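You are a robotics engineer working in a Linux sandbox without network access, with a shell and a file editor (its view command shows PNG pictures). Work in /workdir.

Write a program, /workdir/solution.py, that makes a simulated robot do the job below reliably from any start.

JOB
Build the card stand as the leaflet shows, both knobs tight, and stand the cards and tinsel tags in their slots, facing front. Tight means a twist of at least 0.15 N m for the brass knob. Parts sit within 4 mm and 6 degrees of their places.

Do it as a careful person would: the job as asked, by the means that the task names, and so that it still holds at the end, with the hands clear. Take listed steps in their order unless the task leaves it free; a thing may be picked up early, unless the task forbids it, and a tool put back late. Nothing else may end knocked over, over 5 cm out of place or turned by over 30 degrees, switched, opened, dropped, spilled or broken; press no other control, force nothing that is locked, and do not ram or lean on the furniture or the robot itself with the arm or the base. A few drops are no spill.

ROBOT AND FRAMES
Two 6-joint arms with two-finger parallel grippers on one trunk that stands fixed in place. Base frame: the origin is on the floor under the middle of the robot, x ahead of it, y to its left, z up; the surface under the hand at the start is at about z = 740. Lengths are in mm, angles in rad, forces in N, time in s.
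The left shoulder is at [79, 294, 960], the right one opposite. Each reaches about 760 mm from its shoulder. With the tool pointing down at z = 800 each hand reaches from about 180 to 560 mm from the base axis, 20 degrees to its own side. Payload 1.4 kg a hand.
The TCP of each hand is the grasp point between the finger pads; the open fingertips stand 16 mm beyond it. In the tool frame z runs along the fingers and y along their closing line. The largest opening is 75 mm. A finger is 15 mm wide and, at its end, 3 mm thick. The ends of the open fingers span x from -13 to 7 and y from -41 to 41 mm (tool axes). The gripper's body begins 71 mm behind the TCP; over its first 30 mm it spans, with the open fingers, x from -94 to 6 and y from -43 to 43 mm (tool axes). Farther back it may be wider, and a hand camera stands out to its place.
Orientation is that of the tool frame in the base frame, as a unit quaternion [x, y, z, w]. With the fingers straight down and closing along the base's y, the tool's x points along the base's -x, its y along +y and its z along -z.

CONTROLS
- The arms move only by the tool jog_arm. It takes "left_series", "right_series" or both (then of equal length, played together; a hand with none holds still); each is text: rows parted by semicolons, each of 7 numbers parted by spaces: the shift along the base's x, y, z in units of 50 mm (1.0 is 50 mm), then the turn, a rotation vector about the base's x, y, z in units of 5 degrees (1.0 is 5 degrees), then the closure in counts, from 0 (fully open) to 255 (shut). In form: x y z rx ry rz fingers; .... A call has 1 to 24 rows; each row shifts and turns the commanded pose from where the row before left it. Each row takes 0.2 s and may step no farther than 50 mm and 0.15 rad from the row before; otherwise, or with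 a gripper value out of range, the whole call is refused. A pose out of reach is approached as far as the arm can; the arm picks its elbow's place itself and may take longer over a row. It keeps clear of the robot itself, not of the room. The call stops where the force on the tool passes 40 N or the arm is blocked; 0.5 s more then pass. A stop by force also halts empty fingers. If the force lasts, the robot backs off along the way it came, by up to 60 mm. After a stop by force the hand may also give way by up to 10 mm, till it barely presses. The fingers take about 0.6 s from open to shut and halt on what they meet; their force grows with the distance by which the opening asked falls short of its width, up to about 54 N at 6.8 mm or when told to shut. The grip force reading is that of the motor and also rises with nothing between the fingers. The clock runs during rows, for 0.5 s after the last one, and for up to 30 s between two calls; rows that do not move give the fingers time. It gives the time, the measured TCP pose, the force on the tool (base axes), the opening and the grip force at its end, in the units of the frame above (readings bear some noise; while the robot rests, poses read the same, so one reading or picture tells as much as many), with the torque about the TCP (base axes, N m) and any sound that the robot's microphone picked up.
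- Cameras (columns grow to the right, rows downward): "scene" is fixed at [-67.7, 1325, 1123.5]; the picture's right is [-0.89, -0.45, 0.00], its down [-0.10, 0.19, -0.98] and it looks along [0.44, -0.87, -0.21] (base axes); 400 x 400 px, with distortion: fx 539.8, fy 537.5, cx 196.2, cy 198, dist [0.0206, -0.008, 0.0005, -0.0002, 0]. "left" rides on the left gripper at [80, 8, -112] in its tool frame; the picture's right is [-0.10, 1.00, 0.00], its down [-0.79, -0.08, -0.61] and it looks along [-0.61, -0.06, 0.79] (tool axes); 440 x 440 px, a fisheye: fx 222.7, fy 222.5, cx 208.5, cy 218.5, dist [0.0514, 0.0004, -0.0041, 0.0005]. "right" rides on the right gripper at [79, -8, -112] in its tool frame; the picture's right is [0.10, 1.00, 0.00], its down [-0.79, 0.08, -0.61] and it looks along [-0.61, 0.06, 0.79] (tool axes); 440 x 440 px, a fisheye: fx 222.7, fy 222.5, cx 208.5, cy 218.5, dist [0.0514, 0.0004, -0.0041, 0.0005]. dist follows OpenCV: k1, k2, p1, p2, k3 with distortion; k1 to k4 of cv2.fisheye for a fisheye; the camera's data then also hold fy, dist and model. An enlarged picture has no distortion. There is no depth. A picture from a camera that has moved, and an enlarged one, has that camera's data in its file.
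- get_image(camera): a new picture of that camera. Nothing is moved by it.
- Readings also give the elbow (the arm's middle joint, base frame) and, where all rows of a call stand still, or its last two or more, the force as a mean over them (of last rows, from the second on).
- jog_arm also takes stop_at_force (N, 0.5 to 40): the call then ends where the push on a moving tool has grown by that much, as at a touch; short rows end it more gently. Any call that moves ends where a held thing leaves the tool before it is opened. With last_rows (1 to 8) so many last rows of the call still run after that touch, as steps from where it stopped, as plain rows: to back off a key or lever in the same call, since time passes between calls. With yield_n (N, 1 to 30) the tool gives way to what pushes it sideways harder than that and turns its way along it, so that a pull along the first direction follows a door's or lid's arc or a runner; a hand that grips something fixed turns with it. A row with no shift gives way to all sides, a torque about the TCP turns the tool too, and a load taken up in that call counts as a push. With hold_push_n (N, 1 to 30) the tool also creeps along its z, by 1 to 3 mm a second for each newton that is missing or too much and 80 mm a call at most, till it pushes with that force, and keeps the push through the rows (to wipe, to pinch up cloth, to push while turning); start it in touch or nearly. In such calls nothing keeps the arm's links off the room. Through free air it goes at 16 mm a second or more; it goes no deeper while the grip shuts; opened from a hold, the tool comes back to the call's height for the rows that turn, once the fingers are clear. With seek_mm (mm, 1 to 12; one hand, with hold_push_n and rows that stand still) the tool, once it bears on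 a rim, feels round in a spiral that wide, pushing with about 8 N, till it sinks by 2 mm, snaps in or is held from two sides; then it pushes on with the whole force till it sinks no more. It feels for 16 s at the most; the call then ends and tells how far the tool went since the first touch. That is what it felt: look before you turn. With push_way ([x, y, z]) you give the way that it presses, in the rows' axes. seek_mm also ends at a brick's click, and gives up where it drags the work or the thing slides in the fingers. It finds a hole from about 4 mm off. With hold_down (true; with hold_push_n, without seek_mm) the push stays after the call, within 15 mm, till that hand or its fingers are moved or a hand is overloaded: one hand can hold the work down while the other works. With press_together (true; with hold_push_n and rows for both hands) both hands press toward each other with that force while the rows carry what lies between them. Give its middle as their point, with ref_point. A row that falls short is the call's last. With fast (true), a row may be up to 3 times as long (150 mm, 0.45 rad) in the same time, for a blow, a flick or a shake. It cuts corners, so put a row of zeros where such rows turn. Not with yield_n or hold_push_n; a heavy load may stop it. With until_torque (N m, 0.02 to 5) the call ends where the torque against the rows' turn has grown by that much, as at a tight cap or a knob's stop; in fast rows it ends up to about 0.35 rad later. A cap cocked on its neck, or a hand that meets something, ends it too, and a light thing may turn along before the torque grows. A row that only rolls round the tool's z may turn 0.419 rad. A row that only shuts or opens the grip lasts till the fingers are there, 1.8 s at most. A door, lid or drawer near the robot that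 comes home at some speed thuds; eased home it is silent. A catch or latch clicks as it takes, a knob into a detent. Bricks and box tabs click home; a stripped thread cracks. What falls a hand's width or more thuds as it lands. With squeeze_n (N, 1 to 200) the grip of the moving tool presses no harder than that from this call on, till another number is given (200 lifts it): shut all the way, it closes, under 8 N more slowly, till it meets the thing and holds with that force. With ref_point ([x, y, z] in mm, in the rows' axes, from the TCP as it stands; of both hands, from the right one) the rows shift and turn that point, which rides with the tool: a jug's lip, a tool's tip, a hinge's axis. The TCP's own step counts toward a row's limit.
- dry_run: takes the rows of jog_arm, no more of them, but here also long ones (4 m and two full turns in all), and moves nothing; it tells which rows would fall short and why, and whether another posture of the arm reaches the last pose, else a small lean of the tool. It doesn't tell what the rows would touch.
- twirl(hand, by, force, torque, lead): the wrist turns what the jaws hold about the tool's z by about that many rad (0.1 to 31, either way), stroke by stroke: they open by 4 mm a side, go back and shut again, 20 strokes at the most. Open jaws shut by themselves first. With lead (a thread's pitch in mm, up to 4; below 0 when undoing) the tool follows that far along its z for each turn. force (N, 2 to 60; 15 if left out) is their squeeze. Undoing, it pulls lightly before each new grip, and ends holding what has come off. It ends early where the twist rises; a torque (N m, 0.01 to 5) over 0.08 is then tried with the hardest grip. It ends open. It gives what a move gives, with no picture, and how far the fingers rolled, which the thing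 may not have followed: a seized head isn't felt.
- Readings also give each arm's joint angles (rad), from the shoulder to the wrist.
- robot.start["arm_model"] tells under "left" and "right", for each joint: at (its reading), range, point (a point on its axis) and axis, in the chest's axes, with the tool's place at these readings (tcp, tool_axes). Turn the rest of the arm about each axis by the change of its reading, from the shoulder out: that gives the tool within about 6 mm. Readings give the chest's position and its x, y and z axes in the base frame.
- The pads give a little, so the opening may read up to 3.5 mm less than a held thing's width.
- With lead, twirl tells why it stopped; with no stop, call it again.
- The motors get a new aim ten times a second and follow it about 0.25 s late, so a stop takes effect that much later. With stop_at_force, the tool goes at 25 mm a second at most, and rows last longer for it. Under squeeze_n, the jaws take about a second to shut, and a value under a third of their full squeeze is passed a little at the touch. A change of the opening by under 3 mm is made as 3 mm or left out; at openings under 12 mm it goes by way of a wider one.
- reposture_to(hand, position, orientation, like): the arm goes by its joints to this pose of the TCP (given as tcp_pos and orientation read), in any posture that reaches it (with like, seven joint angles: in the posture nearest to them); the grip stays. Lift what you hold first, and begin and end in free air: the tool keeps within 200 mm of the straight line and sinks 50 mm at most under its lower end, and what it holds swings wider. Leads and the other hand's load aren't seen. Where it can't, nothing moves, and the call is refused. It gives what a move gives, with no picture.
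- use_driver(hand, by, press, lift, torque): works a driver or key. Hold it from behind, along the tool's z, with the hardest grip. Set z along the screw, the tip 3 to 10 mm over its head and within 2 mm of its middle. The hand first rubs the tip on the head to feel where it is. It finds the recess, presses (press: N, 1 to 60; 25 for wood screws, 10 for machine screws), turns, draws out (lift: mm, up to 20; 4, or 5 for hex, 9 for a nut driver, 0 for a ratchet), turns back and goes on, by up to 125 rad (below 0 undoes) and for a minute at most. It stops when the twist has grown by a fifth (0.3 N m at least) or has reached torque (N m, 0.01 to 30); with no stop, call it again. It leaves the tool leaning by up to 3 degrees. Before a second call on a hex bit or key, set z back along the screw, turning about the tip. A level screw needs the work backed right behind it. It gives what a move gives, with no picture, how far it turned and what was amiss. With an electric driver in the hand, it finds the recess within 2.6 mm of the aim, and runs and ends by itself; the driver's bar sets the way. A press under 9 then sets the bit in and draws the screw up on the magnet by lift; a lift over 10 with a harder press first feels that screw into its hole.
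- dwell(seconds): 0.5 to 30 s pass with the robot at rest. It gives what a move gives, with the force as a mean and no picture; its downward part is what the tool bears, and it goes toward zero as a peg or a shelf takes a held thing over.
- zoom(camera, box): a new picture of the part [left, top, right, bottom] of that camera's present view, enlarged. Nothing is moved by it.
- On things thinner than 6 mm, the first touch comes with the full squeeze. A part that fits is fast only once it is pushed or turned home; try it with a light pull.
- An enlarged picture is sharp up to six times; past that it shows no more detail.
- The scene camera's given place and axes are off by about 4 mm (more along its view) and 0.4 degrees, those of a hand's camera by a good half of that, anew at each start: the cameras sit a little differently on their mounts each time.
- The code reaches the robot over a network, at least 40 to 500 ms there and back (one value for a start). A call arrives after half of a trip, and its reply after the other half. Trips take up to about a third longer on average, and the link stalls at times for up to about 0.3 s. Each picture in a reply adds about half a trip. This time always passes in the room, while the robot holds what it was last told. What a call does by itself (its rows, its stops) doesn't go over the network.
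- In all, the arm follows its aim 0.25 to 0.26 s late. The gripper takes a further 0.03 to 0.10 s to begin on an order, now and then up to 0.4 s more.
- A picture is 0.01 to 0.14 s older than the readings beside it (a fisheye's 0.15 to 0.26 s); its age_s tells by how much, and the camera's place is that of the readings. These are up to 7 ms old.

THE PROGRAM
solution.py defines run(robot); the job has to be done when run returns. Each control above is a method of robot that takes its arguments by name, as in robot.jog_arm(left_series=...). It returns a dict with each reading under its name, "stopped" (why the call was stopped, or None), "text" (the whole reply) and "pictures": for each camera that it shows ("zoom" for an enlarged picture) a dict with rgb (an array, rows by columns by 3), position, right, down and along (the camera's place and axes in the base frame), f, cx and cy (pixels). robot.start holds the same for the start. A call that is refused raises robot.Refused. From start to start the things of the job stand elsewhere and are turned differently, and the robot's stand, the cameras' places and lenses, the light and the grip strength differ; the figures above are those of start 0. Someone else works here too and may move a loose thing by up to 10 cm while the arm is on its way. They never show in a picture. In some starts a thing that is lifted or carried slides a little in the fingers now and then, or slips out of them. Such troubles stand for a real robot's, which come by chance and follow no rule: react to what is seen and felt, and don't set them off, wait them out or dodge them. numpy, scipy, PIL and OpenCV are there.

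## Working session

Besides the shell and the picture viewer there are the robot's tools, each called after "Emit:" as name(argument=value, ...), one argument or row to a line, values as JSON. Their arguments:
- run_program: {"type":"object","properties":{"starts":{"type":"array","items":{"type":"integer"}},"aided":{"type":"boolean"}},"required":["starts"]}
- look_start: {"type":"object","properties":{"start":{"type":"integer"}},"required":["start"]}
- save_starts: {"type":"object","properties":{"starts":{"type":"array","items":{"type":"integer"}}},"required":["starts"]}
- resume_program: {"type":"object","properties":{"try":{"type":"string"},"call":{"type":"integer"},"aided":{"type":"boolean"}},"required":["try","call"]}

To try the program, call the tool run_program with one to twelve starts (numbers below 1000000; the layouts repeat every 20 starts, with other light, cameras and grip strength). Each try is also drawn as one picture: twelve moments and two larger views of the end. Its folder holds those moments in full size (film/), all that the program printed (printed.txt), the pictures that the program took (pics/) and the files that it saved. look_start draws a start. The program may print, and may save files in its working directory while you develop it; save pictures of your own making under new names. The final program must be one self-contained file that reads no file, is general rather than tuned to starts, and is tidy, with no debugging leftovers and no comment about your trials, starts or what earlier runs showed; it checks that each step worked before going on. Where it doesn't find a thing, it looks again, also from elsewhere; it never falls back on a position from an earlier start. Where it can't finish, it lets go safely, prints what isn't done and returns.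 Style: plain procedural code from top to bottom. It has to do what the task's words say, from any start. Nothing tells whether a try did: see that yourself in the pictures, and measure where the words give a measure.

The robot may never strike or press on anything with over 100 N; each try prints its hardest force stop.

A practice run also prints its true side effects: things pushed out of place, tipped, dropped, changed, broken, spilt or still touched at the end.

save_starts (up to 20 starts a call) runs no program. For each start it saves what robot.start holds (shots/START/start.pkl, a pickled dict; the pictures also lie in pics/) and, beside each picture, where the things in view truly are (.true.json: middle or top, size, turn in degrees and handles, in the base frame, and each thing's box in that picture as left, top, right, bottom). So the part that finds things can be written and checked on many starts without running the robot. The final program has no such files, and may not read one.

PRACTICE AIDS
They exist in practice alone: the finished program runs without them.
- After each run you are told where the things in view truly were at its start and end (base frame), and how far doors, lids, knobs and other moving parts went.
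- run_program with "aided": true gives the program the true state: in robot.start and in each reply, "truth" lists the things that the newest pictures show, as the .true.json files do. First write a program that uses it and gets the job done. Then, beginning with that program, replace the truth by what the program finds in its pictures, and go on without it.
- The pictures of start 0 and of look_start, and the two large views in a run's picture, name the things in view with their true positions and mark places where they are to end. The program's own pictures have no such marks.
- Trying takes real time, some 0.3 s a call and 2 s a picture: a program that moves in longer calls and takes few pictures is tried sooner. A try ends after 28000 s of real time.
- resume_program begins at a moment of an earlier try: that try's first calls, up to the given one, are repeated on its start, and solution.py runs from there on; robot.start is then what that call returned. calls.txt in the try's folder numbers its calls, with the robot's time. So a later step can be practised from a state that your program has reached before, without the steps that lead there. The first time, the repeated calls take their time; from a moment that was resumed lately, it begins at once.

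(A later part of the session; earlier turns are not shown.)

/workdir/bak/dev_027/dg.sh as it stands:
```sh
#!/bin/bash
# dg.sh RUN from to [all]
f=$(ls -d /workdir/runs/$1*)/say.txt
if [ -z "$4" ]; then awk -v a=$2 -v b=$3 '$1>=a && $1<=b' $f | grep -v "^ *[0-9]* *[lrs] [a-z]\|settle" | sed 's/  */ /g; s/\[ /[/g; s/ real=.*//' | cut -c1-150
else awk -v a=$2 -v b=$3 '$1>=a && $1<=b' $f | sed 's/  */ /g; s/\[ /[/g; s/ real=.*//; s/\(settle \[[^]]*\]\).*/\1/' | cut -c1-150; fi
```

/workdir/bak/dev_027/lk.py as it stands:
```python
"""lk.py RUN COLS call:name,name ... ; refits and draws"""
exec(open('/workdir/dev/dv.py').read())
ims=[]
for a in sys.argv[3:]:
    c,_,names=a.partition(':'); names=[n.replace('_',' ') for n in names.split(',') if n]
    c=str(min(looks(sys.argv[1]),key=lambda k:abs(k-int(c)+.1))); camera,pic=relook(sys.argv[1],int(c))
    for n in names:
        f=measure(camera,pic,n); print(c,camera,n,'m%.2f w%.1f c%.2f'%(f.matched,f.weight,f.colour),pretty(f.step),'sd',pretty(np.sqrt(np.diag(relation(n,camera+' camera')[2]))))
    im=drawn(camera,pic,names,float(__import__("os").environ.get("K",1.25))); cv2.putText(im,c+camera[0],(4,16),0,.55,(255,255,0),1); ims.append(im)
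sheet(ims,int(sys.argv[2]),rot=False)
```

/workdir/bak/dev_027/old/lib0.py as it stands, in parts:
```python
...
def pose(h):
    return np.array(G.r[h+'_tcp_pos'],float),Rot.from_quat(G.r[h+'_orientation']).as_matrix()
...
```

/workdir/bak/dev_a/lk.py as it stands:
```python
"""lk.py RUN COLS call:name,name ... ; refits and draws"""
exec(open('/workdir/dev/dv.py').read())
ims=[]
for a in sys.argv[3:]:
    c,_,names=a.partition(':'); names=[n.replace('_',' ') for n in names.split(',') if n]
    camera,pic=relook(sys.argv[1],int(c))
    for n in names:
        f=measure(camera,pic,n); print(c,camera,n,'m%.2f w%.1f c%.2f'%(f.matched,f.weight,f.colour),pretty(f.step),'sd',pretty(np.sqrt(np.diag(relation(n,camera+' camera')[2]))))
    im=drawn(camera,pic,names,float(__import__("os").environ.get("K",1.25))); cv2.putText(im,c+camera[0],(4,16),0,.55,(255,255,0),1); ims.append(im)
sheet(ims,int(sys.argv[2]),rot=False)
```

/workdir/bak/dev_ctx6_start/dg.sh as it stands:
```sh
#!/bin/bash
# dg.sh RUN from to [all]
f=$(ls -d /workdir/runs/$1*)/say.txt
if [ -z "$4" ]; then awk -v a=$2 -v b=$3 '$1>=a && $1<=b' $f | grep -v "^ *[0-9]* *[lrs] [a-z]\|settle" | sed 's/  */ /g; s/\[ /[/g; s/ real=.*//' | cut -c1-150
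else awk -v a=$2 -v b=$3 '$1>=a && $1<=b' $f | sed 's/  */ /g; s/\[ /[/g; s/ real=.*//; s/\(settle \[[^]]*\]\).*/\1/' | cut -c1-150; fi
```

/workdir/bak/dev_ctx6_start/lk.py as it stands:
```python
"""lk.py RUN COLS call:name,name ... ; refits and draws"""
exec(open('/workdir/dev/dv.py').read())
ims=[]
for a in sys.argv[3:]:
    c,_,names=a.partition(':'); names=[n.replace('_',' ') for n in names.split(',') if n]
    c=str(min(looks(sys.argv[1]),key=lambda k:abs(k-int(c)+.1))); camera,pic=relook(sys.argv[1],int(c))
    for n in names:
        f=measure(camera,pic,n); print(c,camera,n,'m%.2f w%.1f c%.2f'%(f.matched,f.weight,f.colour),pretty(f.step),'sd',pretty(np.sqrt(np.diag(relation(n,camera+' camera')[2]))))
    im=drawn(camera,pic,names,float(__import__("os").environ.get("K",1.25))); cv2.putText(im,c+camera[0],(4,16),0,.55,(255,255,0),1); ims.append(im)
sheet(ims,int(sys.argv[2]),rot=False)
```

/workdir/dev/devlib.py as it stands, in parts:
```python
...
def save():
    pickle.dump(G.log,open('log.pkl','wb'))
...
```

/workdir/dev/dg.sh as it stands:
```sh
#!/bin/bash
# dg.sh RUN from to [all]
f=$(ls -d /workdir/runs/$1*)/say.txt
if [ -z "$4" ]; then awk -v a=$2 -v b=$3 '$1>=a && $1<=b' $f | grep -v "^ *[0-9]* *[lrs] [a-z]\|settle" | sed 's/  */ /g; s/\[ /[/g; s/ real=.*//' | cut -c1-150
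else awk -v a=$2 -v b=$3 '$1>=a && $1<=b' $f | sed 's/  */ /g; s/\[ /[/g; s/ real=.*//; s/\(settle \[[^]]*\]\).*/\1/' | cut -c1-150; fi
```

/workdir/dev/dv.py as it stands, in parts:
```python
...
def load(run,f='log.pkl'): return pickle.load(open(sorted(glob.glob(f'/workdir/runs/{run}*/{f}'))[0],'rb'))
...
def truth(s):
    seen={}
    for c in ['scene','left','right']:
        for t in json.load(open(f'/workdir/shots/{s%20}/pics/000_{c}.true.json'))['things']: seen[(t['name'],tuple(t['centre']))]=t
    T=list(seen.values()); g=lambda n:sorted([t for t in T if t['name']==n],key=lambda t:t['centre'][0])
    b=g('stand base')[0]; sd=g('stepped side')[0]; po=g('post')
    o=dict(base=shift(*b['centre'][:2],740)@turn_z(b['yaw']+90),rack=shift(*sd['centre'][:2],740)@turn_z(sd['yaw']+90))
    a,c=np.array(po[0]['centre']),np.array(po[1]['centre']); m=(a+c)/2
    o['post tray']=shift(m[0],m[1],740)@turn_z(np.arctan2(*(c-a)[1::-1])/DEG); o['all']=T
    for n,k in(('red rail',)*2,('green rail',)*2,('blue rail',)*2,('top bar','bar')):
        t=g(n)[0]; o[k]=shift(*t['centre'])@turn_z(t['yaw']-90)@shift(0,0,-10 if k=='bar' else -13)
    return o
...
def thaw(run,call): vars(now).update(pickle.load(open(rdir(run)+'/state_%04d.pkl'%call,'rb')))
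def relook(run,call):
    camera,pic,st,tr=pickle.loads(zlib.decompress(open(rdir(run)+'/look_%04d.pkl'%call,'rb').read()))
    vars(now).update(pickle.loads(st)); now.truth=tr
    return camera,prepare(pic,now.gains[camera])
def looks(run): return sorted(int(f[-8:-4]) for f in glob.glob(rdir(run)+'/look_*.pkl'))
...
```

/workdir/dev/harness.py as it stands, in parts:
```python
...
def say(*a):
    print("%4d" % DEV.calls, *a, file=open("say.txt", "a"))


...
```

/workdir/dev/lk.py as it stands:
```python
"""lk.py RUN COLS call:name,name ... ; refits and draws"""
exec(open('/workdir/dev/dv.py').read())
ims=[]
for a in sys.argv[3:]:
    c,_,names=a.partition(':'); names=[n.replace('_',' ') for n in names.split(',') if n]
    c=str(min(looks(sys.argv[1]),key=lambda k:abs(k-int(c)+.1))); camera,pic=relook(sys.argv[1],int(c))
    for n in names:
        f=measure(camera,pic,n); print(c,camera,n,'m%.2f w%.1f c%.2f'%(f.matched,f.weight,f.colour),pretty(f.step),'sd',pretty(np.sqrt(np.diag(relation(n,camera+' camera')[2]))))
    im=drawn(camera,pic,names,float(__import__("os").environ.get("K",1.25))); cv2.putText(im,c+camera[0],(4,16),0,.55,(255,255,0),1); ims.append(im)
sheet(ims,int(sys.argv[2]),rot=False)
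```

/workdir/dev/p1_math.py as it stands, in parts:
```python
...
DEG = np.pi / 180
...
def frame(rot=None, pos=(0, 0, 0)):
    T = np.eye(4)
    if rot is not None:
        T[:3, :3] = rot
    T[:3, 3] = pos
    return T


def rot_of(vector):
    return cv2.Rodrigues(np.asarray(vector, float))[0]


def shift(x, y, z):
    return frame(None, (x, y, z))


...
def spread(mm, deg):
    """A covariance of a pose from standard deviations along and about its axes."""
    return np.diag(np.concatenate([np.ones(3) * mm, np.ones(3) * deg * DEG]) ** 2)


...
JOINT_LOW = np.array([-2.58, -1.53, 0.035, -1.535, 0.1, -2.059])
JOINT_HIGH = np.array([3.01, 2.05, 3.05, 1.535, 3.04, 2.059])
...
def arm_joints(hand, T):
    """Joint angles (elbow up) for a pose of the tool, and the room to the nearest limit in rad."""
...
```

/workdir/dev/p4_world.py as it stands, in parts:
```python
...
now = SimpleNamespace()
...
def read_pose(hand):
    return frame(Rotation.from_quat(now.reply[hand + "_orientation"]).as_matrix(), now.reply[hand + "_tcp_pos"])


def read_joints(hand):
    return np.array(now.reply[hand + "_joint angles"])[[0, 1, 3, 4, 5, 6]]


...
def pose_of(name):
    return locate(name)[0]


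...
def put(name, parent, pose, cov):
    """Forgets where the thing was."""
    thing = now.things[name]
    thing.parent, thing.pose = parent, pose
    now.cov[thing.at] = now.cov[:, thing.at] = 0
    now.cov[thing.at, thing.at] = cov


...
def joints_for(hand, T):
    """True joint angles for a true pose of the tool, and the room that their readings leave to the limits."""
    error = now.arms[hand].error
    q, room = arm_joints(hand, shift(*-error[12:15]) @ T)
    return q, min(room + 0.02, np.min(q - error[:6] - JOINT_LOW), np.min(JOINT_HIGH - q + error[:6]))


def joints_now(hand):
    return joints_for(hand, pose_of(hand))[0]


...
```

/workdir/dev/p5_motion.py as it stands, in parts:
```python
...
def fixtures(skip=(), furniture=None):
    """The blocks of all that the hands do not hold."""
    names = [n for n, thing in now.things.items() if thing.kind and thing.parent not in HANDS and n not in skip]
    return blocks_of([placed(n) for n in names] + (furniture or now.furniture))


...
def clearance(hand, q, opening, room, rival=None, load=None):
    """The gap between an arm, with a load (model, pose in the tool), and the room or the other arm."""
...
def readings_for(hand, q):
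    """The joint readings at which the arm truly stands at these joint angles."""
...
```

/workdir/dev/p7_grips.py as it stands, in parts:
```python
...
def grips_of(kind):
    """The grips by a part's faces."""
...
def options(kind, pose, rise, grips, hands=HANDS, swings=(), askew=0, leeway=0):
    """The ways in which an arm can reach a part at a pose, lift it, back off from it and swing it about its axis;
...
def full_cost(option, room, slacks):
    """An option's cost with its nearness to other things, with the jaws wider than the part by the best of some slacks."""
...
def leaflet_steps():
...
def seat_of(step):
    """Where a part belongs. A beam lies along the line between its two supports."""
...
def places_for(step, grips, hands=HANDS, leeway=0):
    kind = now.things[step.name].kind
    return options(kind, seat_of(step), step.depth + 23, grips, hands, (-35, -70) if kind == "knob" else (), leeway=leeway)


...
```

```bash
cd /workdir/dev && ./dg.sh 028_start22 186 206 all | grep -v settle | cut -c1-100 | tail -16; ./dg.sh 028_start14 245 316 all | grep -v "settle\| [lr] [bp]" | cut -c1-100 | tail -32; ls ../runs/028_start22/look_0{19,20}* ../runs/028_start14/look_0{26,27,28,31}* | sed 's/.*look_//; s/.pkl//' | tr '\n' ' '
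```

```text
 197 r post 0 m1.00 w 3.4 c0.70 [0.5 0.1 0.2 | 0.0 -0.3 -0.7] 
 197 r knob 0 m0.00 w 0.0 c0.50 [0.0 0.0 0.0 | 0.0 0.0 0.0] BAD
 197 doubt 2.765840828232873
 198 r bar m0.95 w21.3 c0.81 [0.4 0.0 -0.2 | 0.0 0.0 0.1] 
 198 r post 0 m1.00 w 3.4 c0.70 [0.2 0.1 0.1 | 0.0 -0.1 -0.7] 
 198 r knob 0 m0.00 w 0.0 c0.50 [0.0 0.0 0.0 | 0.0 0.0 0.0] BAD
 198 doubt 2.426244065774345
 200 l bar m0.77 w22.3 c0.84 [-0.1 -1.6 -0.3 | 0.1 0.1 0.1] 
 200 l post 0 m0.94 w 5.0 c0.48 [-0.9 -0.6 1.1 | 0.0 -0.2 0.4] 
 200 l knob 0 m0.88 w16.9 c0.66 [0.1 0.2 -0.0 | 0.6 -0.1 -0.0] 
 201 r bar m0.98 w21.3 c0.76 [-0.1 0.4 -0.0 | 0.0 0.0 0.1] 
 201 r post 0 m0.13 w 3.4 c0.73 [-0.2 0.0 0.0 | 0.0 0.0 0.4] BAD
 201 r knob 0 m0.00 w 0.0 c0.50 [0.0 0.0 0.0 | 0.0 0.0 0.0] BAD
 203 glide [1.6 -1.1 11.8 | -0.6 -0.9 0.2] [11.9 11.7] [3.9, -1.4, 2.7]
 204 circle -85 [-0.2 -2.6 11.8] ang -84.8 j6 -0.06 0.01 24.2 
 206 gap [2. 148.5 11.1] ['m0.00 w0.0', 'm0.94 w21.5'] [0.5 0. 0.6]
 252 r knob 0 m0.00 w 0.0 c0.50 [0.0 0.0 0.0 | 0.0 0.0 0.0] BAD
 252 doubt 2.0476869173584245
 254 r knob 0 m0.96 w 8.3 c0.77 [0.2 0.3 -0.3 | -0.0 0.3 -0.0] 
 254 doubt 0.9501253260235932
 255 r knob 0 m0.85 w 8.8 c0.76 [-0.2 0.0 -1.0 | -0.1 0.6 -0.0] 
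 255 doubt 8.275006608360545
 258 l knob 0 m0.84 w19.3 c0.69 [0.4 0.0 0.7 | -0.1 0.2 0.1] 
 259 r knob 0 m0.87 w 9.0 c0.80 [0.1 0.1 0.1 | 0.0 -0.0 -0.1] 
 263 glide [-1.4 0.6 6.9 | -0.1 0.1 -0.3] [6.9 6.9] [5.1, -3.2, 3.0]
 264 circle -80 [-0.6 5. 6.2] ang -78.7 j6 -0.07 0.09 23.9 
 267 gap [-3.3 148.5 9.1] ['m0.85 w11.5', 'm0.73 w36.9'] [4.4 4.4 -4.3]
 272 == tighten knob 0 t=677
 272 range 20 -80 [0.7 0.1 -0.7]
 275 l knob 0 m0.91 w20.9 c0.70 [-1.8 3.3 -0.1 | -1.2 -1.5 1.3] 
 276 r knob 0 m0.00 w 0.0 c0.50 [0.0 0.0 0.0 | 0.0 0.0 0.0] BAD
 281 circle 20 [-3.2 -0.4 -2.9] ang 19.3 j6 0.05 -0.04 41.1 
 282 gap [1.6 149.5 4.5] ['m0.00 w0.0', 'm0.97 w25.7'] [0.6 -0.4 -0.3]
 286 circle -80 [-1.1 6.3 -4.9] ang -79.4 j6 -0.01 0.07 24.7 
 288 circle 20 [-13.3 -0.7 -4.5] ang 18.1 j6 0.12 -0.1 41.6 
 292 circle -80 [-0.1 2.6 -5.3] ang -79.8 j6 -0.00 0.1 23.9 
 294 circle 20 [-13.8 -1.4 -5.5] ang 18.1 j6 0.11 -0.13 41.6 
 298 circle -80 [0. 2.9 -5.1] ang -79.9 j6 0.01 0.13 23.9 
 300 circle 20 [-13.9 -1.4 -5.2] ang 17.8 j6 0.14 -0.09 41.6 
 301 gap [-1.7 151.1 3.1] ['m0.00 w0.0', 'm0.83 w26.2'] [3. -2. 2.4]
 305 circle -80 [0.2 -9.6 -3.5] ang -81.5 j6 0.01 0.07 20.3 
 307 circle 20 [-15.5 -0.9 -5.3] ang 17.8 j6 0.15 -0.09 42.1 
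 314 TROUBLE knob 0 the knob 0 is not on its stud
 314 refind knob 0
 316 l knob 0 m0.92 w14.0 c0.76 [-2.7 0.0 -1.3 | 0.0 0.6 1.2] 
 316 == do_step knob 0 t=785
 316 == tighten knob 0 t=785
 316 range 20 -80 [0.7 0.1 -0.7]
0267 0275 0276 0282 0316 0318 0319 0195 0196 0197 0198 0200 0201 0206 
```

```bash
cd /workdir/dev && K=0.62 python3 lk.py 028_start22 4 "200:knob 0,bar,post 0" "201:knob 0,bar,post 0" >/dev/null; cp ../pics/a.png ../pics/b.png;  K=0.62 python3 lk.py 028_start14 4 "255:knob 0,bar,post 0" "267:knob 0,bar,post 0" "276:knob 0,bar" "316:knob 0,bar" > /dev/null; cp ../pics/a.png ../pics/c.png; python3 - <<'E'
from PIL import Image
import glob
a,b=Image.open('/workdir/pics/b.png'),Image.open('/workdir/pics/c.png')
f=sorted(glob.glob('/workdir/runs/028_start22/film/*'))
o=Image.new('RGB',(max(a.width,b.width),a.height+b.height)); o.paste(a,(0,0)); o.paste(b,(0,a.height)); o.save('/workdir/pics/a.png'); print([x[-20:] for x in f])
E
```

```text
['art22/film/00_0s.png', 'rt22/film/01_26s.png', 'rt22/film/02_65s.png', 'rt22/film/03_90s.png', 't22/film/04_134s.png', 't22/film/05_170s.png', 't22/film/06_239s.png', 't22/film/07_301s.png', 't22/film/08_423s.png', 't22/film/09_527s.png', 't22/film/10_690s.png', 't22/film/11_754s.png']
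```

View /workdir/pics/a.png

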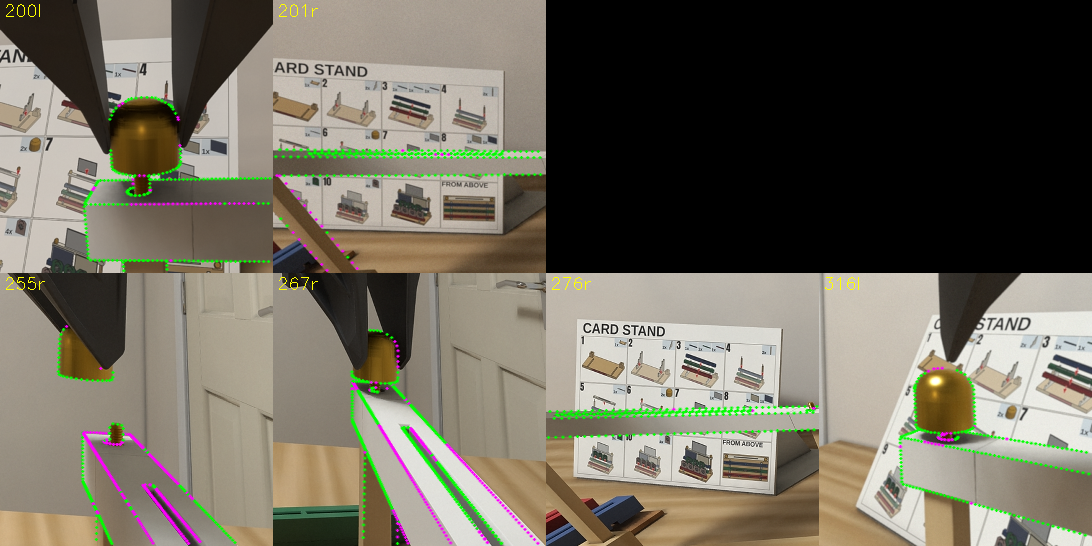

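```bash
cd /workdir/dev && awk '$1>=272 && $1<=298' ../runs/028_start14/say.txt | grep "settle\|circle" | sed 's/  */ /g' | cut -c1-120; python3 - <<'E'
import pickle
L=pickle.load(open('/workdir/runs/028_start14/log.pkl','rb'))
for c,n,k,r in L:
    if c in (281,286,288,290): print(c,r['left_joint angles'],r['left_contact_force'],r['text'][:150].replace('\n',' '))
E
cat > t.py <<'E'
from dv import *
cam,pic=relook('028_start14',282); print(JOINT_LOW,JOINT_HIGH)
st=leaflet_steps()[8]; print(seat_of(st)[:3,3])
E
python3 t.py
```

```text
 277 settle [ 1.4 -0.1 -3.4 | 0.1 0.0 -0.0] [ 0.1 -35.3 50. -36. -1.4 -6.8]
 278 settle [ -3.9 -1.2 -0.6 | 0.5 -0.5 -0.1] [ 2.2 -35.3 50. -30.3 4. -1.7]
 279 settle [ -3.2 0.3 -0.5 | -0.1 -0.5 -0.4] [ 3.6 -35.5 50. -29.1 0.2 -3.6]
 281 circle 20 [-3.2 -0.4 -2.9] ang 19.3 j6 0.05 -0.04 41.1 
 283 settle [ -5.5 -1.5 -2.2 | 0.3 -0.0 -0.1] [ -3.3 -31.6 50. -50. 4.3 0.2]
 284 settle [ -4.6 -2.2 -2.4 | 0.6 -0.3 -0.5] [ -1.9 -35.5 50. -50. 7.6 0.3]
 286 circle -80 [-1.1 6.3 -4.9] ang -79.4 j6 -0.01 0.07 24.7 
 288 circle 20 [-13.3 -0.7 -4.5] ang 18.1 j6 0.12 -0.1 41.6 
 289 settle [ -7.6 -2.1 0.1 | 0.1 -1.0 -1.5] [ 1.5 -46.7 50. -50. -3.2 -10.9]
 290 settle [ -5.7 -5.4 -6.7 | 1.5 -0.6 -0.1] [ -2.9 -39.8 50. -41. 3.6 1.2]
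 292 circle -80 [-0.1 2.6 -5.3] ang -79.8 j6 -0.00 0.1 23.9 
 294 circle 20 [-13.8 -1.4 -5.5] ang 18.1 j6 0.11 -0.13 41.6 
 295 settle [-13.4 -7.4 3.6 | 1.0 -2.6 -3.0] [ 4. -41.9 50. -0.8 -11.4 -13.3]
 296 settle [ 3.1 2.2 -6.5 | 0.1 1.0 1.2] [ -1.1 -31.2 48.4 -25. 0.2 -5.9]
 298 circle -80 [ 0. 2.9 -5.1] ang -79.9 j6 0.01 0.13 23.9 
281 [0.51, 0.81, 0.0, 0.798, 1.058, 2.234, 0.953] [-1.1, 1.5, -0.4] time_s: 699.0 left_tcp_pos: [567.6, 101.4, 979.4] left_orientation: [-0.276, 0.879, 0.086, 0.378] left_contact_force: [-1.1, 1.5, -0.4] left_wrist_tor
286 [0.222, 0.819, 0.0, 0.785, 1.068, 0.993, -0.752] [-6.7, 1.5, 1.5] time_s: 711.3 left_tcp_pos: [567.4, 118.5, 972.7] left_orientation: [0.495, 0.793, -0.21, 0.287] left_contact_force: [-6.7, 1.5, 1.5] left_wrist_torqu
288 [0.513, 0.81, 0.0, 0.787, 1.101, 2.215, 0.939] [-9.2, 4.5, -1.3] time_s: 716.4 left_tcp_pos: [558.5, 101.0, 977.6] left_orientation: [-0.263, 0.89, 0.093, 0.361] left_contact_force: [-9.2, 4.5, -1.3] left_wrist_torq
290 [0.503, 0.836, 0.0, 0.766, 1.091, 2.248, 0.972] [-5.3, 2.9, -1.6] time_s: 722.3 left_tcp_pos: [568.6, 106.7, 974.6] left_orientation: [-0.286, 0.877, 0.098, 0.373] left_contact_force: [-5.3, 2.9, -1.6] left_wrist_tor
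[-2.58 -1.53  0.04 -1.53  0.1  -2.06] [3.01 2.05 3.05 1.53 3.04 2.06]
[572.66 113.48 955.8 ]
```

```bash
cd /workdir/dev && sed -n '/^def joints_for/,$p' p4_world.py; cat > t.py <<'E'
import pickle,glob,re,numpy as np
rows=[]
for d in glob.glob('/workdir/runs/02[5-8]_*'):
    try: L={c:(k,r) for c,n,k,r in pickle.load(open(d+'/log.pkl','rb'))}
    except: continue
    for l in open(d+'/say.txt'):
        m=re.match(r' *(\d+) +settle \[(.*)\|.*\] \[(.*)\]',l)
        if m and int(m[1]) in L:
            k,r=L[int(m[1])]; h='left' if 'left_series' in k else 'right'
            if np.linalg.norm(np.array(m[2].split(),float))<2.5 or r[h+'_joint angles'][3]<.9: rows.append((r[h+'_joint angles'][3],*map(float,m[3].split())))
R=np.array(rows); np.set_printoptions(precision=0,suppress=True)
for a in (0.4,.5,.6,.7,.8,.9,1,1.2,1.5,2):
    s=R[(R[:,0]>=a)&(R[:,0]<a+(.1 if a<1 else .3))]
    if len(s): print(a,len(s),np.median(s[:,2:5],0),s[:,2:5].min(0),s[:,2:5].max(0))
E
python3 t.py
```

```text
def joints_for(hand, T):
    """True joint angles for a true pose of the tool, and the room that their readings leave to the limits."""
    error = now.arms[hand].error
    q, room = arm_joints(hand, shift(*-error[12:15]) @ T)
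    return q, min(room + 0.02, np.min(q - error[:6] - JOINT_LOW), np.min(JOINT_HIGH - q + error[:6]))


def joints_now(hand):
    return joints_for(hand, pose_of(hand))[0]


def world_scene():
    """The names of all things, and the models and poses of these, the table, the trunk and the arms."""
    names = [name for name, thing in now.things.items() if thing.kind]
    scene = [(MODELS[now.things[name].kind], pose_of(name)) for name in names] + now.furniture[:2]
    for hand in HANDS:
        scene += arm_links(hand, joints_now(hand), now.reply[hand + "_width"])
    return names, scene
0.4 1 [ 13. -35.   4.] [ 13. -35.   4.] [ 13. -35.   4.]
0.5 12 [13. -8.  4.] [ -4. -37.  -4.] [25.  4. 24.]
0.6 32 [ -2.  14. -15.] [-48. -43. -50.] [29. 50. 47.]
0.7 64 [-39.  50. -27.] [-50. -27. -50.] [22. 50. 17.]
0.8 18 [-5.  1. -0.] [-50. -21. -50.] [18. 50. 10.]
0.9 21 [14. -9. -8.] [-13. -42. -22.] [26. 14. 28.]
1 171 [ -5. -11.   7.] [-28. -45. -24.] [34. 36. 30.]
1.2 146 [ -8. -10.  10.] [-18. -35. -20.] [ 6. 21. 19.]
1.5 76 [-9. -4.  3.] [-22. -30. -20.] [22. 28. 25.]
2 89 [-9. -7.  6.] [-19. -36. -18.] [ 1. 12. 34.]
```

```bash
cd /workdir/dev && cat > t.py <<'E'
from dv import *
for R,cs in (('028_start14',(250,258,267,275,282,301,318)),('028_start22',(195,200,206,213))):
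  for c in cs:
    if c not in looks(R): continue
    relook(R,c); h='left'; a=now.arms[h]
    qa=arm_joints(h,a.aim)[0]; qr=read_joints(h)
    print(c,'q3 %.2f'%qr[2],((qr-qa)*1000).round(),(a.sag*1000).round(),((readings_for(h,joints_now(h))-qr)*1000).round(),(read_pose(h)[:3,3]-a.aim[:3,3]).round(1),np.linalg.norm(a.aim[:3,3]-(79,294,960)).round(), now.reply['left_contact_force'])
E
python3 t.py | sed 's/  */ /g; s/\. / /g'
```

```text
258 q3 1.08 [ -5 -2 30 -23 -1 -5.] [ -5 -4 32 -24 -1 -5.] [ 1 -1 3 -1 2 -0.] [-0.1 3 -7.6] 531.0 [2.3, -0.5, -0.2]
267 q3 0.67 [ -6 -48 115 -53 24 -9.] [ -2 -15 56 -17 0 -1.] [-2 -2 4 -0 -1 -2.] [-2.8 9.2 -9 ] 528.0 [-3.9, 0.8, -3.2]
275 q3 1.12 [ -8 -19 21 -8 -10 -15.] [ -6 -27 50 -35 -0 -3.] [ 1 -3 4 -2 -1 1.] [-2.2 3.4 2.3] 506.0 [1.4, -1.4, 1.8]
282 q3 0.80 [ -7 -52 90 -50 -7 -14.] [ -6 -35 50 -29 0 -4.] [ 2 -4 10 -8 1 -0.] [-3.5 3.9 0.7] 530.0 [-1.1, 1.5, -0.4]
301 q3 0.79 [ 1 -74 106 -29 -26 -28.] [ -2 -55 70 -50 8 0.] [ 3 -0 1 0 2 3.] [-12.8 1.3 4.4] 529.0 [-2.5, 0.2, 1.0]
318 q3 1.15 [ 3 -11 38 -10 8 4.] [ 4 -50 50 -23 -6 -9.] [ 1 -2 2 -1 1 1.] [-5.2 1.6 -5.9] 509.0 [3.4, -1.7, 1.4]
195 q3 1.02 [ 4 -3 7 -1 -13 -15.] [ 2 -3 -2 3 -3 -4.] [ 1 -1 -1 1 -0 3.] [-3 -3.2 -1 ] 531.0 [-1.6, -0.9, -1.8]
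200 q3 1.08 [ -3 16 -23 -9 -1 -6.] [ -2 17 -22 -8 -1 -5.] [2 1 1 1 0 1.] [ 5.8 -2.2 0.4] 529.0 [1.3, -1.7, 0.8]
206 q3 0.57 [ -3 9 -27 4 -1 -1.] [ -4 0 -10 -4 -1 -4.] [-3 -4 8 -3 -1 -2.] [3.6 1.9 3.2] 531.0 [6.1, -0.8, 4.4]
213 q3 0.57 [ -2 13 -34 15 -1 -4.] [ -5 6 -21 5 -2 -5.] [-4 2 -4 5 -3 -4.] [2.6 2.3 2.8] 530.0 [1.2, 0.0, 2.5]
```

```bash
cd /workdir/dev && sed -n '/^def read_pose/,/^def add_state/p' p4_world.py | head -16; sed -n '/^def arm_joints/,/^def [a-z]*_[a-z]*(.*):$/p' p1_math.py | head -30; cat > t.py <<'E'
from dv import *
R='028_start14'; relook(R,250); h='left'; aim=now.arms[h].aim.copy()
for c,n,k,r in load(R):
    if 250<c<292 and 'left_series' in k:
        for row in k['left_series'].split(';'):
            v=np.array(row.split(),float); aim=frame(rot_of(v[3:6]*5*DEG)@aim[:3,:3],aim[:3,3]+v[:3]*50)
        now.reply=r; qa=arm_joints(h,aim)[0]; qr=read_joints(h); j=np.array(r['left_joint angles'])
        if c>256: print(c,'%.3f %.3f %.3f'%(qa[2],qr[2],j[3]),((qr-qa)*1000).round(),r['left_contact_force'],r['text'].split('chest axes')[-1][60:200].replace('\n',' '))
E
python3 t.py | sed 's/  */ /g; s/\. / /g' | cut -c1-170
```

```text
def read_pose(hand):
    return frame(Rotation.from_quat(now.reply[hand + "_orientation"]).as_matrix(), now.reply[hand + "_tcp_pos"])


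def read_joints(hand):
    return np.array(now.reply[hand + "_joint angles"])[[0, 1, 3, 4, 5, 6]]


def begin(robot):
    now.robot, now.reply, now.cov, now.things, now.arms = robot, robot.start, np.zeros((0, 0)), {}, {}
    now.rng, now.furniture = np.random.default_rng(0), [(TABLE, np.eye(4)), (TRUNK, np.eye(4))]
    now.meetings, now.whim = {hand: [] for hand in HANDS}, 0.0
    now.lenses = {camera: prepare(picture) for camera, picture in robot.start["pictures"].items()}
    now.gains = {camera: np.ones(3) for camera in now.lenses}
    for hand in HANDS:
        now.arms[hand] = SimpleNamespace(error=np.zeros(len(ARM_SPREAD)), at=add_state(np.diag(ARM_SPREAD ** 2)),
def arm_joints(hand, T):
    """Joint angles (elbow up) for a pose of the tool, and the room to the nearest limit in rad."""
    s = SIDE[hand]
    wrist = apply(T, (-TCP_ASIDE, 0, -TCP_BACK)) - (60, 300 * s, 960)
    head = np.arctan2(wrist[1], wrist[0])
    R = rot_of((0, 0, -head)) @ T[:3, :3]
    pitch = np.arctan2(R[0, 2], R[2, 2])
    swing = np.arcsin(np.clip(R[1, 2], -1, 1))
    roll = np.arctan2(R[1, 0], R[1, 1])
    out = np.hypot(wrist[0], wrist[1]) - SHOULDER_OUT - WRIST_LINK * np.sin(pitch)
    up = wrist[2] - WRIST_LINK * np.cos(pitch)
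    fore, far = np.hypot(*FOREARM), np.hypot(out, up)
    bend = np.arccos(np.clip((far ** 2 - UPPER_ARM ** 2 - fore ** 2) / (2 * UPPER_ARM * fore), -1, 1))
    lift = np.arctan2(out, up) - np.arctan2(fore * np.sin(bend), UPPER_ARM + fore * np.cos(bend))
    elbow = bend + np.arctan2(FOREARM[1], FOREARM[0])
    nod = (pitch - lift - elbow + np.pi) % (2 * np.pi) - np.pi
    q = np.array([-s * head, lift, elbow, nod, np.pi / 2 + s * swing, -s * roll])
    room = min(np.min(q - JOINT_LOW), np.min(JOINT_HIGH - q), (UPPER_ARM + fore - far) / 100)
    return q, room


def tool_pose(pos, yaw=0.0, pitch=0.0, toward=0.0):Traceback (most recent call last):
  File "/workdir/dev/t.py", line 2, in <module>
    R='028_start14'; relook(R,250); h='left'; aim=now.arms[h].aim.copy()
                     ~~~~~~^^^^^^^
  File "/workdir/dev/dv.py", line 48, in relook
    camera,pic,st,tr=pickle.loads(zlib.decompress(open(rdir(run)+'/look_%04d.pkl'%call,'rb').read()))
                                                  ~~~~^^^^^^^^^^^^^^^^^^^^^^^^^^^^^^^^^^^^^^
FileNotFoundError: [Errno 2] No such file or directory: '/workdir/runs/028_start14/look_0250.pkl'
```

```bash
cd /workdir/dev && sed -i 's/relook(R,250)/relook(R,258)/; s/250<c<292/258<c<292/' t.py && python3 t.py | sed 's/  */ /g; s/\. / /g' | cut -c1-170
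```

```text
260 1.025 1.056 1.056 [ -7 1 31 -22 -3 -6.] [3.0, -1.1, -1.6] 
261 1.020 1.058 1.058 [ -2 4 38 -22 2 -2.] [-1.7, 1.4, -4.6] 
262 1.021 1.052 1.052 [ -3 6 31 -13 -4 -3.] [4.6, -1.3, -0.2] 
263 1.052 1.082 1.082 [-4 1 30 -8 -6 -7.] [5.1, -3.2, 3.0] 
264 0.642 0.740 0.740 [ 9 -57 98 -78 -2 13.] [-6.8, 1.1, -2.7] 
265 0.551 0.642 0.642 [ -2 -29 91 -24 20 1.] [5.3, 0.5, 1.2] 
266 0.557 0.672 0.672 [ -6 -48 115 -53 24 -9.] [-3.9, 0.8, -3.2] 
268 0.653 0.719 0.719 [ -2 -15 66 -23 3 -3.] [0.4, 0.9, -1.9] 
269 0.639 0.721 0.721 [ -6 -37 82 -44 -3 2.] [5.6, -0.2, 3.2] 
270 0.673 0.724 0.724 [ -4 -27 51 -34 -1 -2.] [-0.7, 0.4, 0.0] 
271 0.673 0.737 0.737 [ -3 -28 64 -36 -1 -0.] [4.0, -0.5, 1.9] 
272 0.594 0.660 0.660 [ 4 -22 66 -36 8 5.] [0.2, -1.4, -0.6] 
274 1.098 1.119 1.119 [ -8 -19 21 -8 -10 -15.] [1.4, -1.4, 1.8] 
277 1.069 1.121 1.121 [ -0 -33 52 -34 0 -8.] [-2.3, 2.1, -1.2] 
278 1.087 1.140 1.140 [ -1 -33 53 -28 1 -5.] [-1.9, 0.0, 0.0] 
279 1.087 1.138 1.138 [ 1 -33 51 -26 -1 -7.] [0.0, -0.2, 0.0] 
280 1.087 1.136 1.136 [ 1 -31 49 -26 -1 -5.] [-1.8, 1.7, 0.5] 
281 0.708 0.798 0.798 [ -7 -52 90 -50 -7 -14.] [-1.1, 1.5, -0.4] 
283 0.725 0.801 0.801 [ -6 -31 76 -53 3 -2.] [-3.7, 2.0, -1.1] 
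284 0.705 0.778 0.778 [ -3 -36 73 -58 6 -5.] [4.6, -2.4, 3.8] 
285 0.705 0.777 0.777 [ -3 -36 72 -50 4 -5.] [-1.4, 0.7, -0.3] 
286 0.701 0.785 0.785 [ 3 -68 84 -78 -3 3.] [-6.7, 1.5, 1.5] 
287 0.701 0.785 0.785 [ 1 -54 84 -57 -5 5.] [-3.1, 1.4, -1.3] 
288 0.685 0.787 0.787 [ 1 -74 102 -29 -19 -24.] [-9.2, 4.5, -1.3] 
289 0.705 0.780 0.780 [ -1 -45 75 -48 -5 -14.] [3.5, -2.6, 2.0] 
290 0.705 0.766 0.766 [ -6 -39 61 -39 4 -2.] [-5.3, 2.9, -1.6] 
291 0.705 0.756 0.756 [ -5 -35 51 -41 13 -2.] [-3.3, 3.8, 1.0] 
```

```bash
cd /workdir/dev && cat > t.py <<'E'
from dv import *
R='028_start9'; thaw(R,168); now.whim=0
steps=leaflet_steps()
for k in (0,1):
    name='knob %d'%k; room=fixtures([name]); print(name,pose_of(name)[:3,3])
    picks=options('knob',pose_of(name),35,grips_of('knob'))
    ok={}
    for p in picks:
        c=min(clearance(p.hand,joints_for(p.hand,T)[0],35,room) for T in p.poses)
        key=(p.hand,round(np.degrees(np.arccos(-p.grip.pose[2,2]))),int(np.sign(p.grip.pose[2,0].round(2)))); ok[key]=max(ok.get(key,-99),round(c))
    print(' pick',sorted(ok.items()))
for st in steps[8:10]:
    pl=places_for(st,grips_of('knob')); room=fixtures()
    print(st.name,sorted({(p.hand,round(np.degrees(np.arccos(-p.grip.pose[2,2]))),int(np.sign(p.grip.pose[2,0].round(2)))) for p in pl if full_cost(p,room,[12])<1e9}))
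E
python3 t.py | sed "s/'//g; s/, /,/g; s/left/L/g; s/right/R/g"; ./dg.sh 028_start9 0 14 all | grep "rack" | cut -c1-80; K=0.7 python3 lk.py 028_start9 3 "12:tag 0,tag 1" "14:tag 0,tag 1" >/dev/null
```

```text
knob 0 [205.09  24.09 748.25]
 pick [((L,0,0),0),((L,15,-1),-4),((L,15,1),2),((L,30,-1),-3),((L,30,1),1),((L,45,-1),-3),((L,45,1),-7),((L,60,-1),-12),((L,60,1),-34),((L,75,-1),-48),((L,75,1),-51),((R,0,0),0),((R,15,-1),-3),((R,15,1),2),((R,30,-1),-3),((R,30,1),-5),((R,45,-1),1),((R,45,1),-5),((R,60,-1),-17),((R,60,1),-25),((R,75,-1),-48),((R,75,1),-59)]
knob 1 [249.09  23.62 748.23]
 pick [((L,0,0),6),((L,15,-1),4),((L,15,1),4),((L,30,-1),3),((L,30,1),3),((L,45,-1),3),((L,45,1),-8),((L,60,-1),-11),((L,60,1),-27),((L,75,-1),-48),((L,75,1),-51),((R,0,0),6),((R,15,-1),4),((R,15,1),4),((R,30,-1),3),((R,30,1),3),((R,45,-1),-6),((R,45,1),-14),((R,60,-1),-19),((R,60,1),-50),((R,75,-1),-48),((R,75,1),-65)]
knob 0 [(L,15,-1),(L,30,-1),(L,45,-1),(L,60,-1),(L,75,-1),(L,90,-1)]
knob 1 [(L,45,-1),(L,60,-1),(L,75,-1),(L,90,-1),(R,45,-1),(R,60,-1),(R,75,-1),(R,90,-1)]
 8 r rack m0.78 w191.9 c0.73 [-1.0 -2.9 -0.3 | -0.0 0.0 -0.1] 
 10 r rack m0.77 w252.6 c0.60 [-0.2 -0.7 0.5 | -0.2 0.2 -0.4] 
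 12 r rack m0.80 w193.5 c0.75 [0.6 -2.2 -0.2 | -0.1 -0.0 -0.2] 
 14 r rack m0.85 w283.9 c0.59 [0.2 0.1 0.9 | -0.2 0.2 0.3] 
```

View /workdir/pics/a.png

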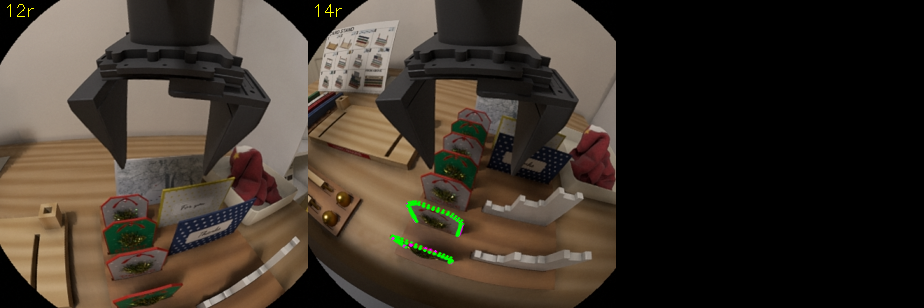

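```bash
cd /workdir/dev && ls *.py | tr '\n' ' '; ls ../runs | tr '\n' ' ' | cut -c1-100; cat > t.py <<'E'
from dv import *
R='028_start9'; thaw(R,168); now.whim=0
steps=leaflet_steps(); T0=pose_of('post tray')
put('knob 1',None,shift(3000,0,0),spread(1,1))
name='knob 0'
for dx in (-8,0,8):
  now.things['post tray'].pose=shift(dx,0,0)@T0
  room=fixtures([name]); ok={}
  for p in options('knob',pose_of(name),35,grips_of('knob')):
    c=min(clearance(p.hand,joints_for(p.hand,T)[0],35,room) for T in p.poses)
    key=(p.hand,round(np.degrees(np.arccos(-p.grip.pose[2,2]))),int(np.sign(p.grip.pose[2,0].round(2)))); ok[key]=max(ok.get(key,-99),round(c))
  print(dx,' pick',[x for x in sorted(ok.items()) if x[0][2]<0 and x[0][1]<70])
import json
for s in range(20):
    f=glob.glob(f'/workdir/shots/{s}/pics/*scene*.true.json')
    t=json.load(open(f[0])); t=t if isinstance(t,list) else t.get('things',t)
    print(s,[(round(x['centre'][0]),round(x['centre'][1]),round(x['yaw'])) for x in t if x['name']=='post'][:1],end=' ')
E
python3 t.py | sed "s/'//g; s/, /,/g; s/left/L/g; s/right/R/g"
```

```text
cards.py crop.py devlib.py dv.py e1.py ed.py er.py harness.py k1.py k2.py k3.py k4.py k5.py k6.py lk.py mk.py mont.py near.py p1_math.py p2_vision.py p3_models.py p4_world.py p5_motion.py p6_look.py p7_grips.py p8_job.py p9_run.py reg.py t.py t1.py t2.py t3.py t4.py t5.py t6.py t7.py t8.py tt.py x1.py x2.py x3.py x4.py x5.py x6.py 002_start1 003_start14 004_start5 005_start5 006_start5 007_start17 007_start4 008_start5 009_start1
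-8  pick [((L,15,-1),-12),((L,30,-1),-11),((L,45,-1),-11),((L,60,-1),-11),((R,15,-1),-11),((R,30,-1),-11),((R,45,-1),-7),((R,60,-1),-22)]
0  pick [((L,15,-1),-4),((L,30,-1),-3),((L,45,-1),-3),((L,60,-1),-12),((R,15,-1),-3),((R,30,-1),-3),((R,45,-1),1),((R,60,-1),-17)]
8  pick [((L,15,-1),4),((L,30,-1),3),((L,45,-1),3),((L,60,-1),-12),((R,15,-1),4),((R,30,-1),-6),((R,45,-1),3),((R,60,-1),-17)]
0 [(298,29,170)] 1 [(341,10,89)] 2 [(357,4,95)] 3 [(341,134,88)] 4 [(353,119,87)] 5 [(233,131,84)] 6 [(330,113,78)] 7 [(305,30,91)] 8 [(304,104,85)] 9 [(209,163,88)] 10 [(314,48,98)] 11 [(308,139,99)] 12 [(287,50,78)] 13 [(231,151,86)] 14 [(375,15,95)] 15 [(343,216,85)] 16 [(250,80,90)] 17 [(305,-4,92)] 18 [(222,133,90)] 19 [(199,35,87)] 
```

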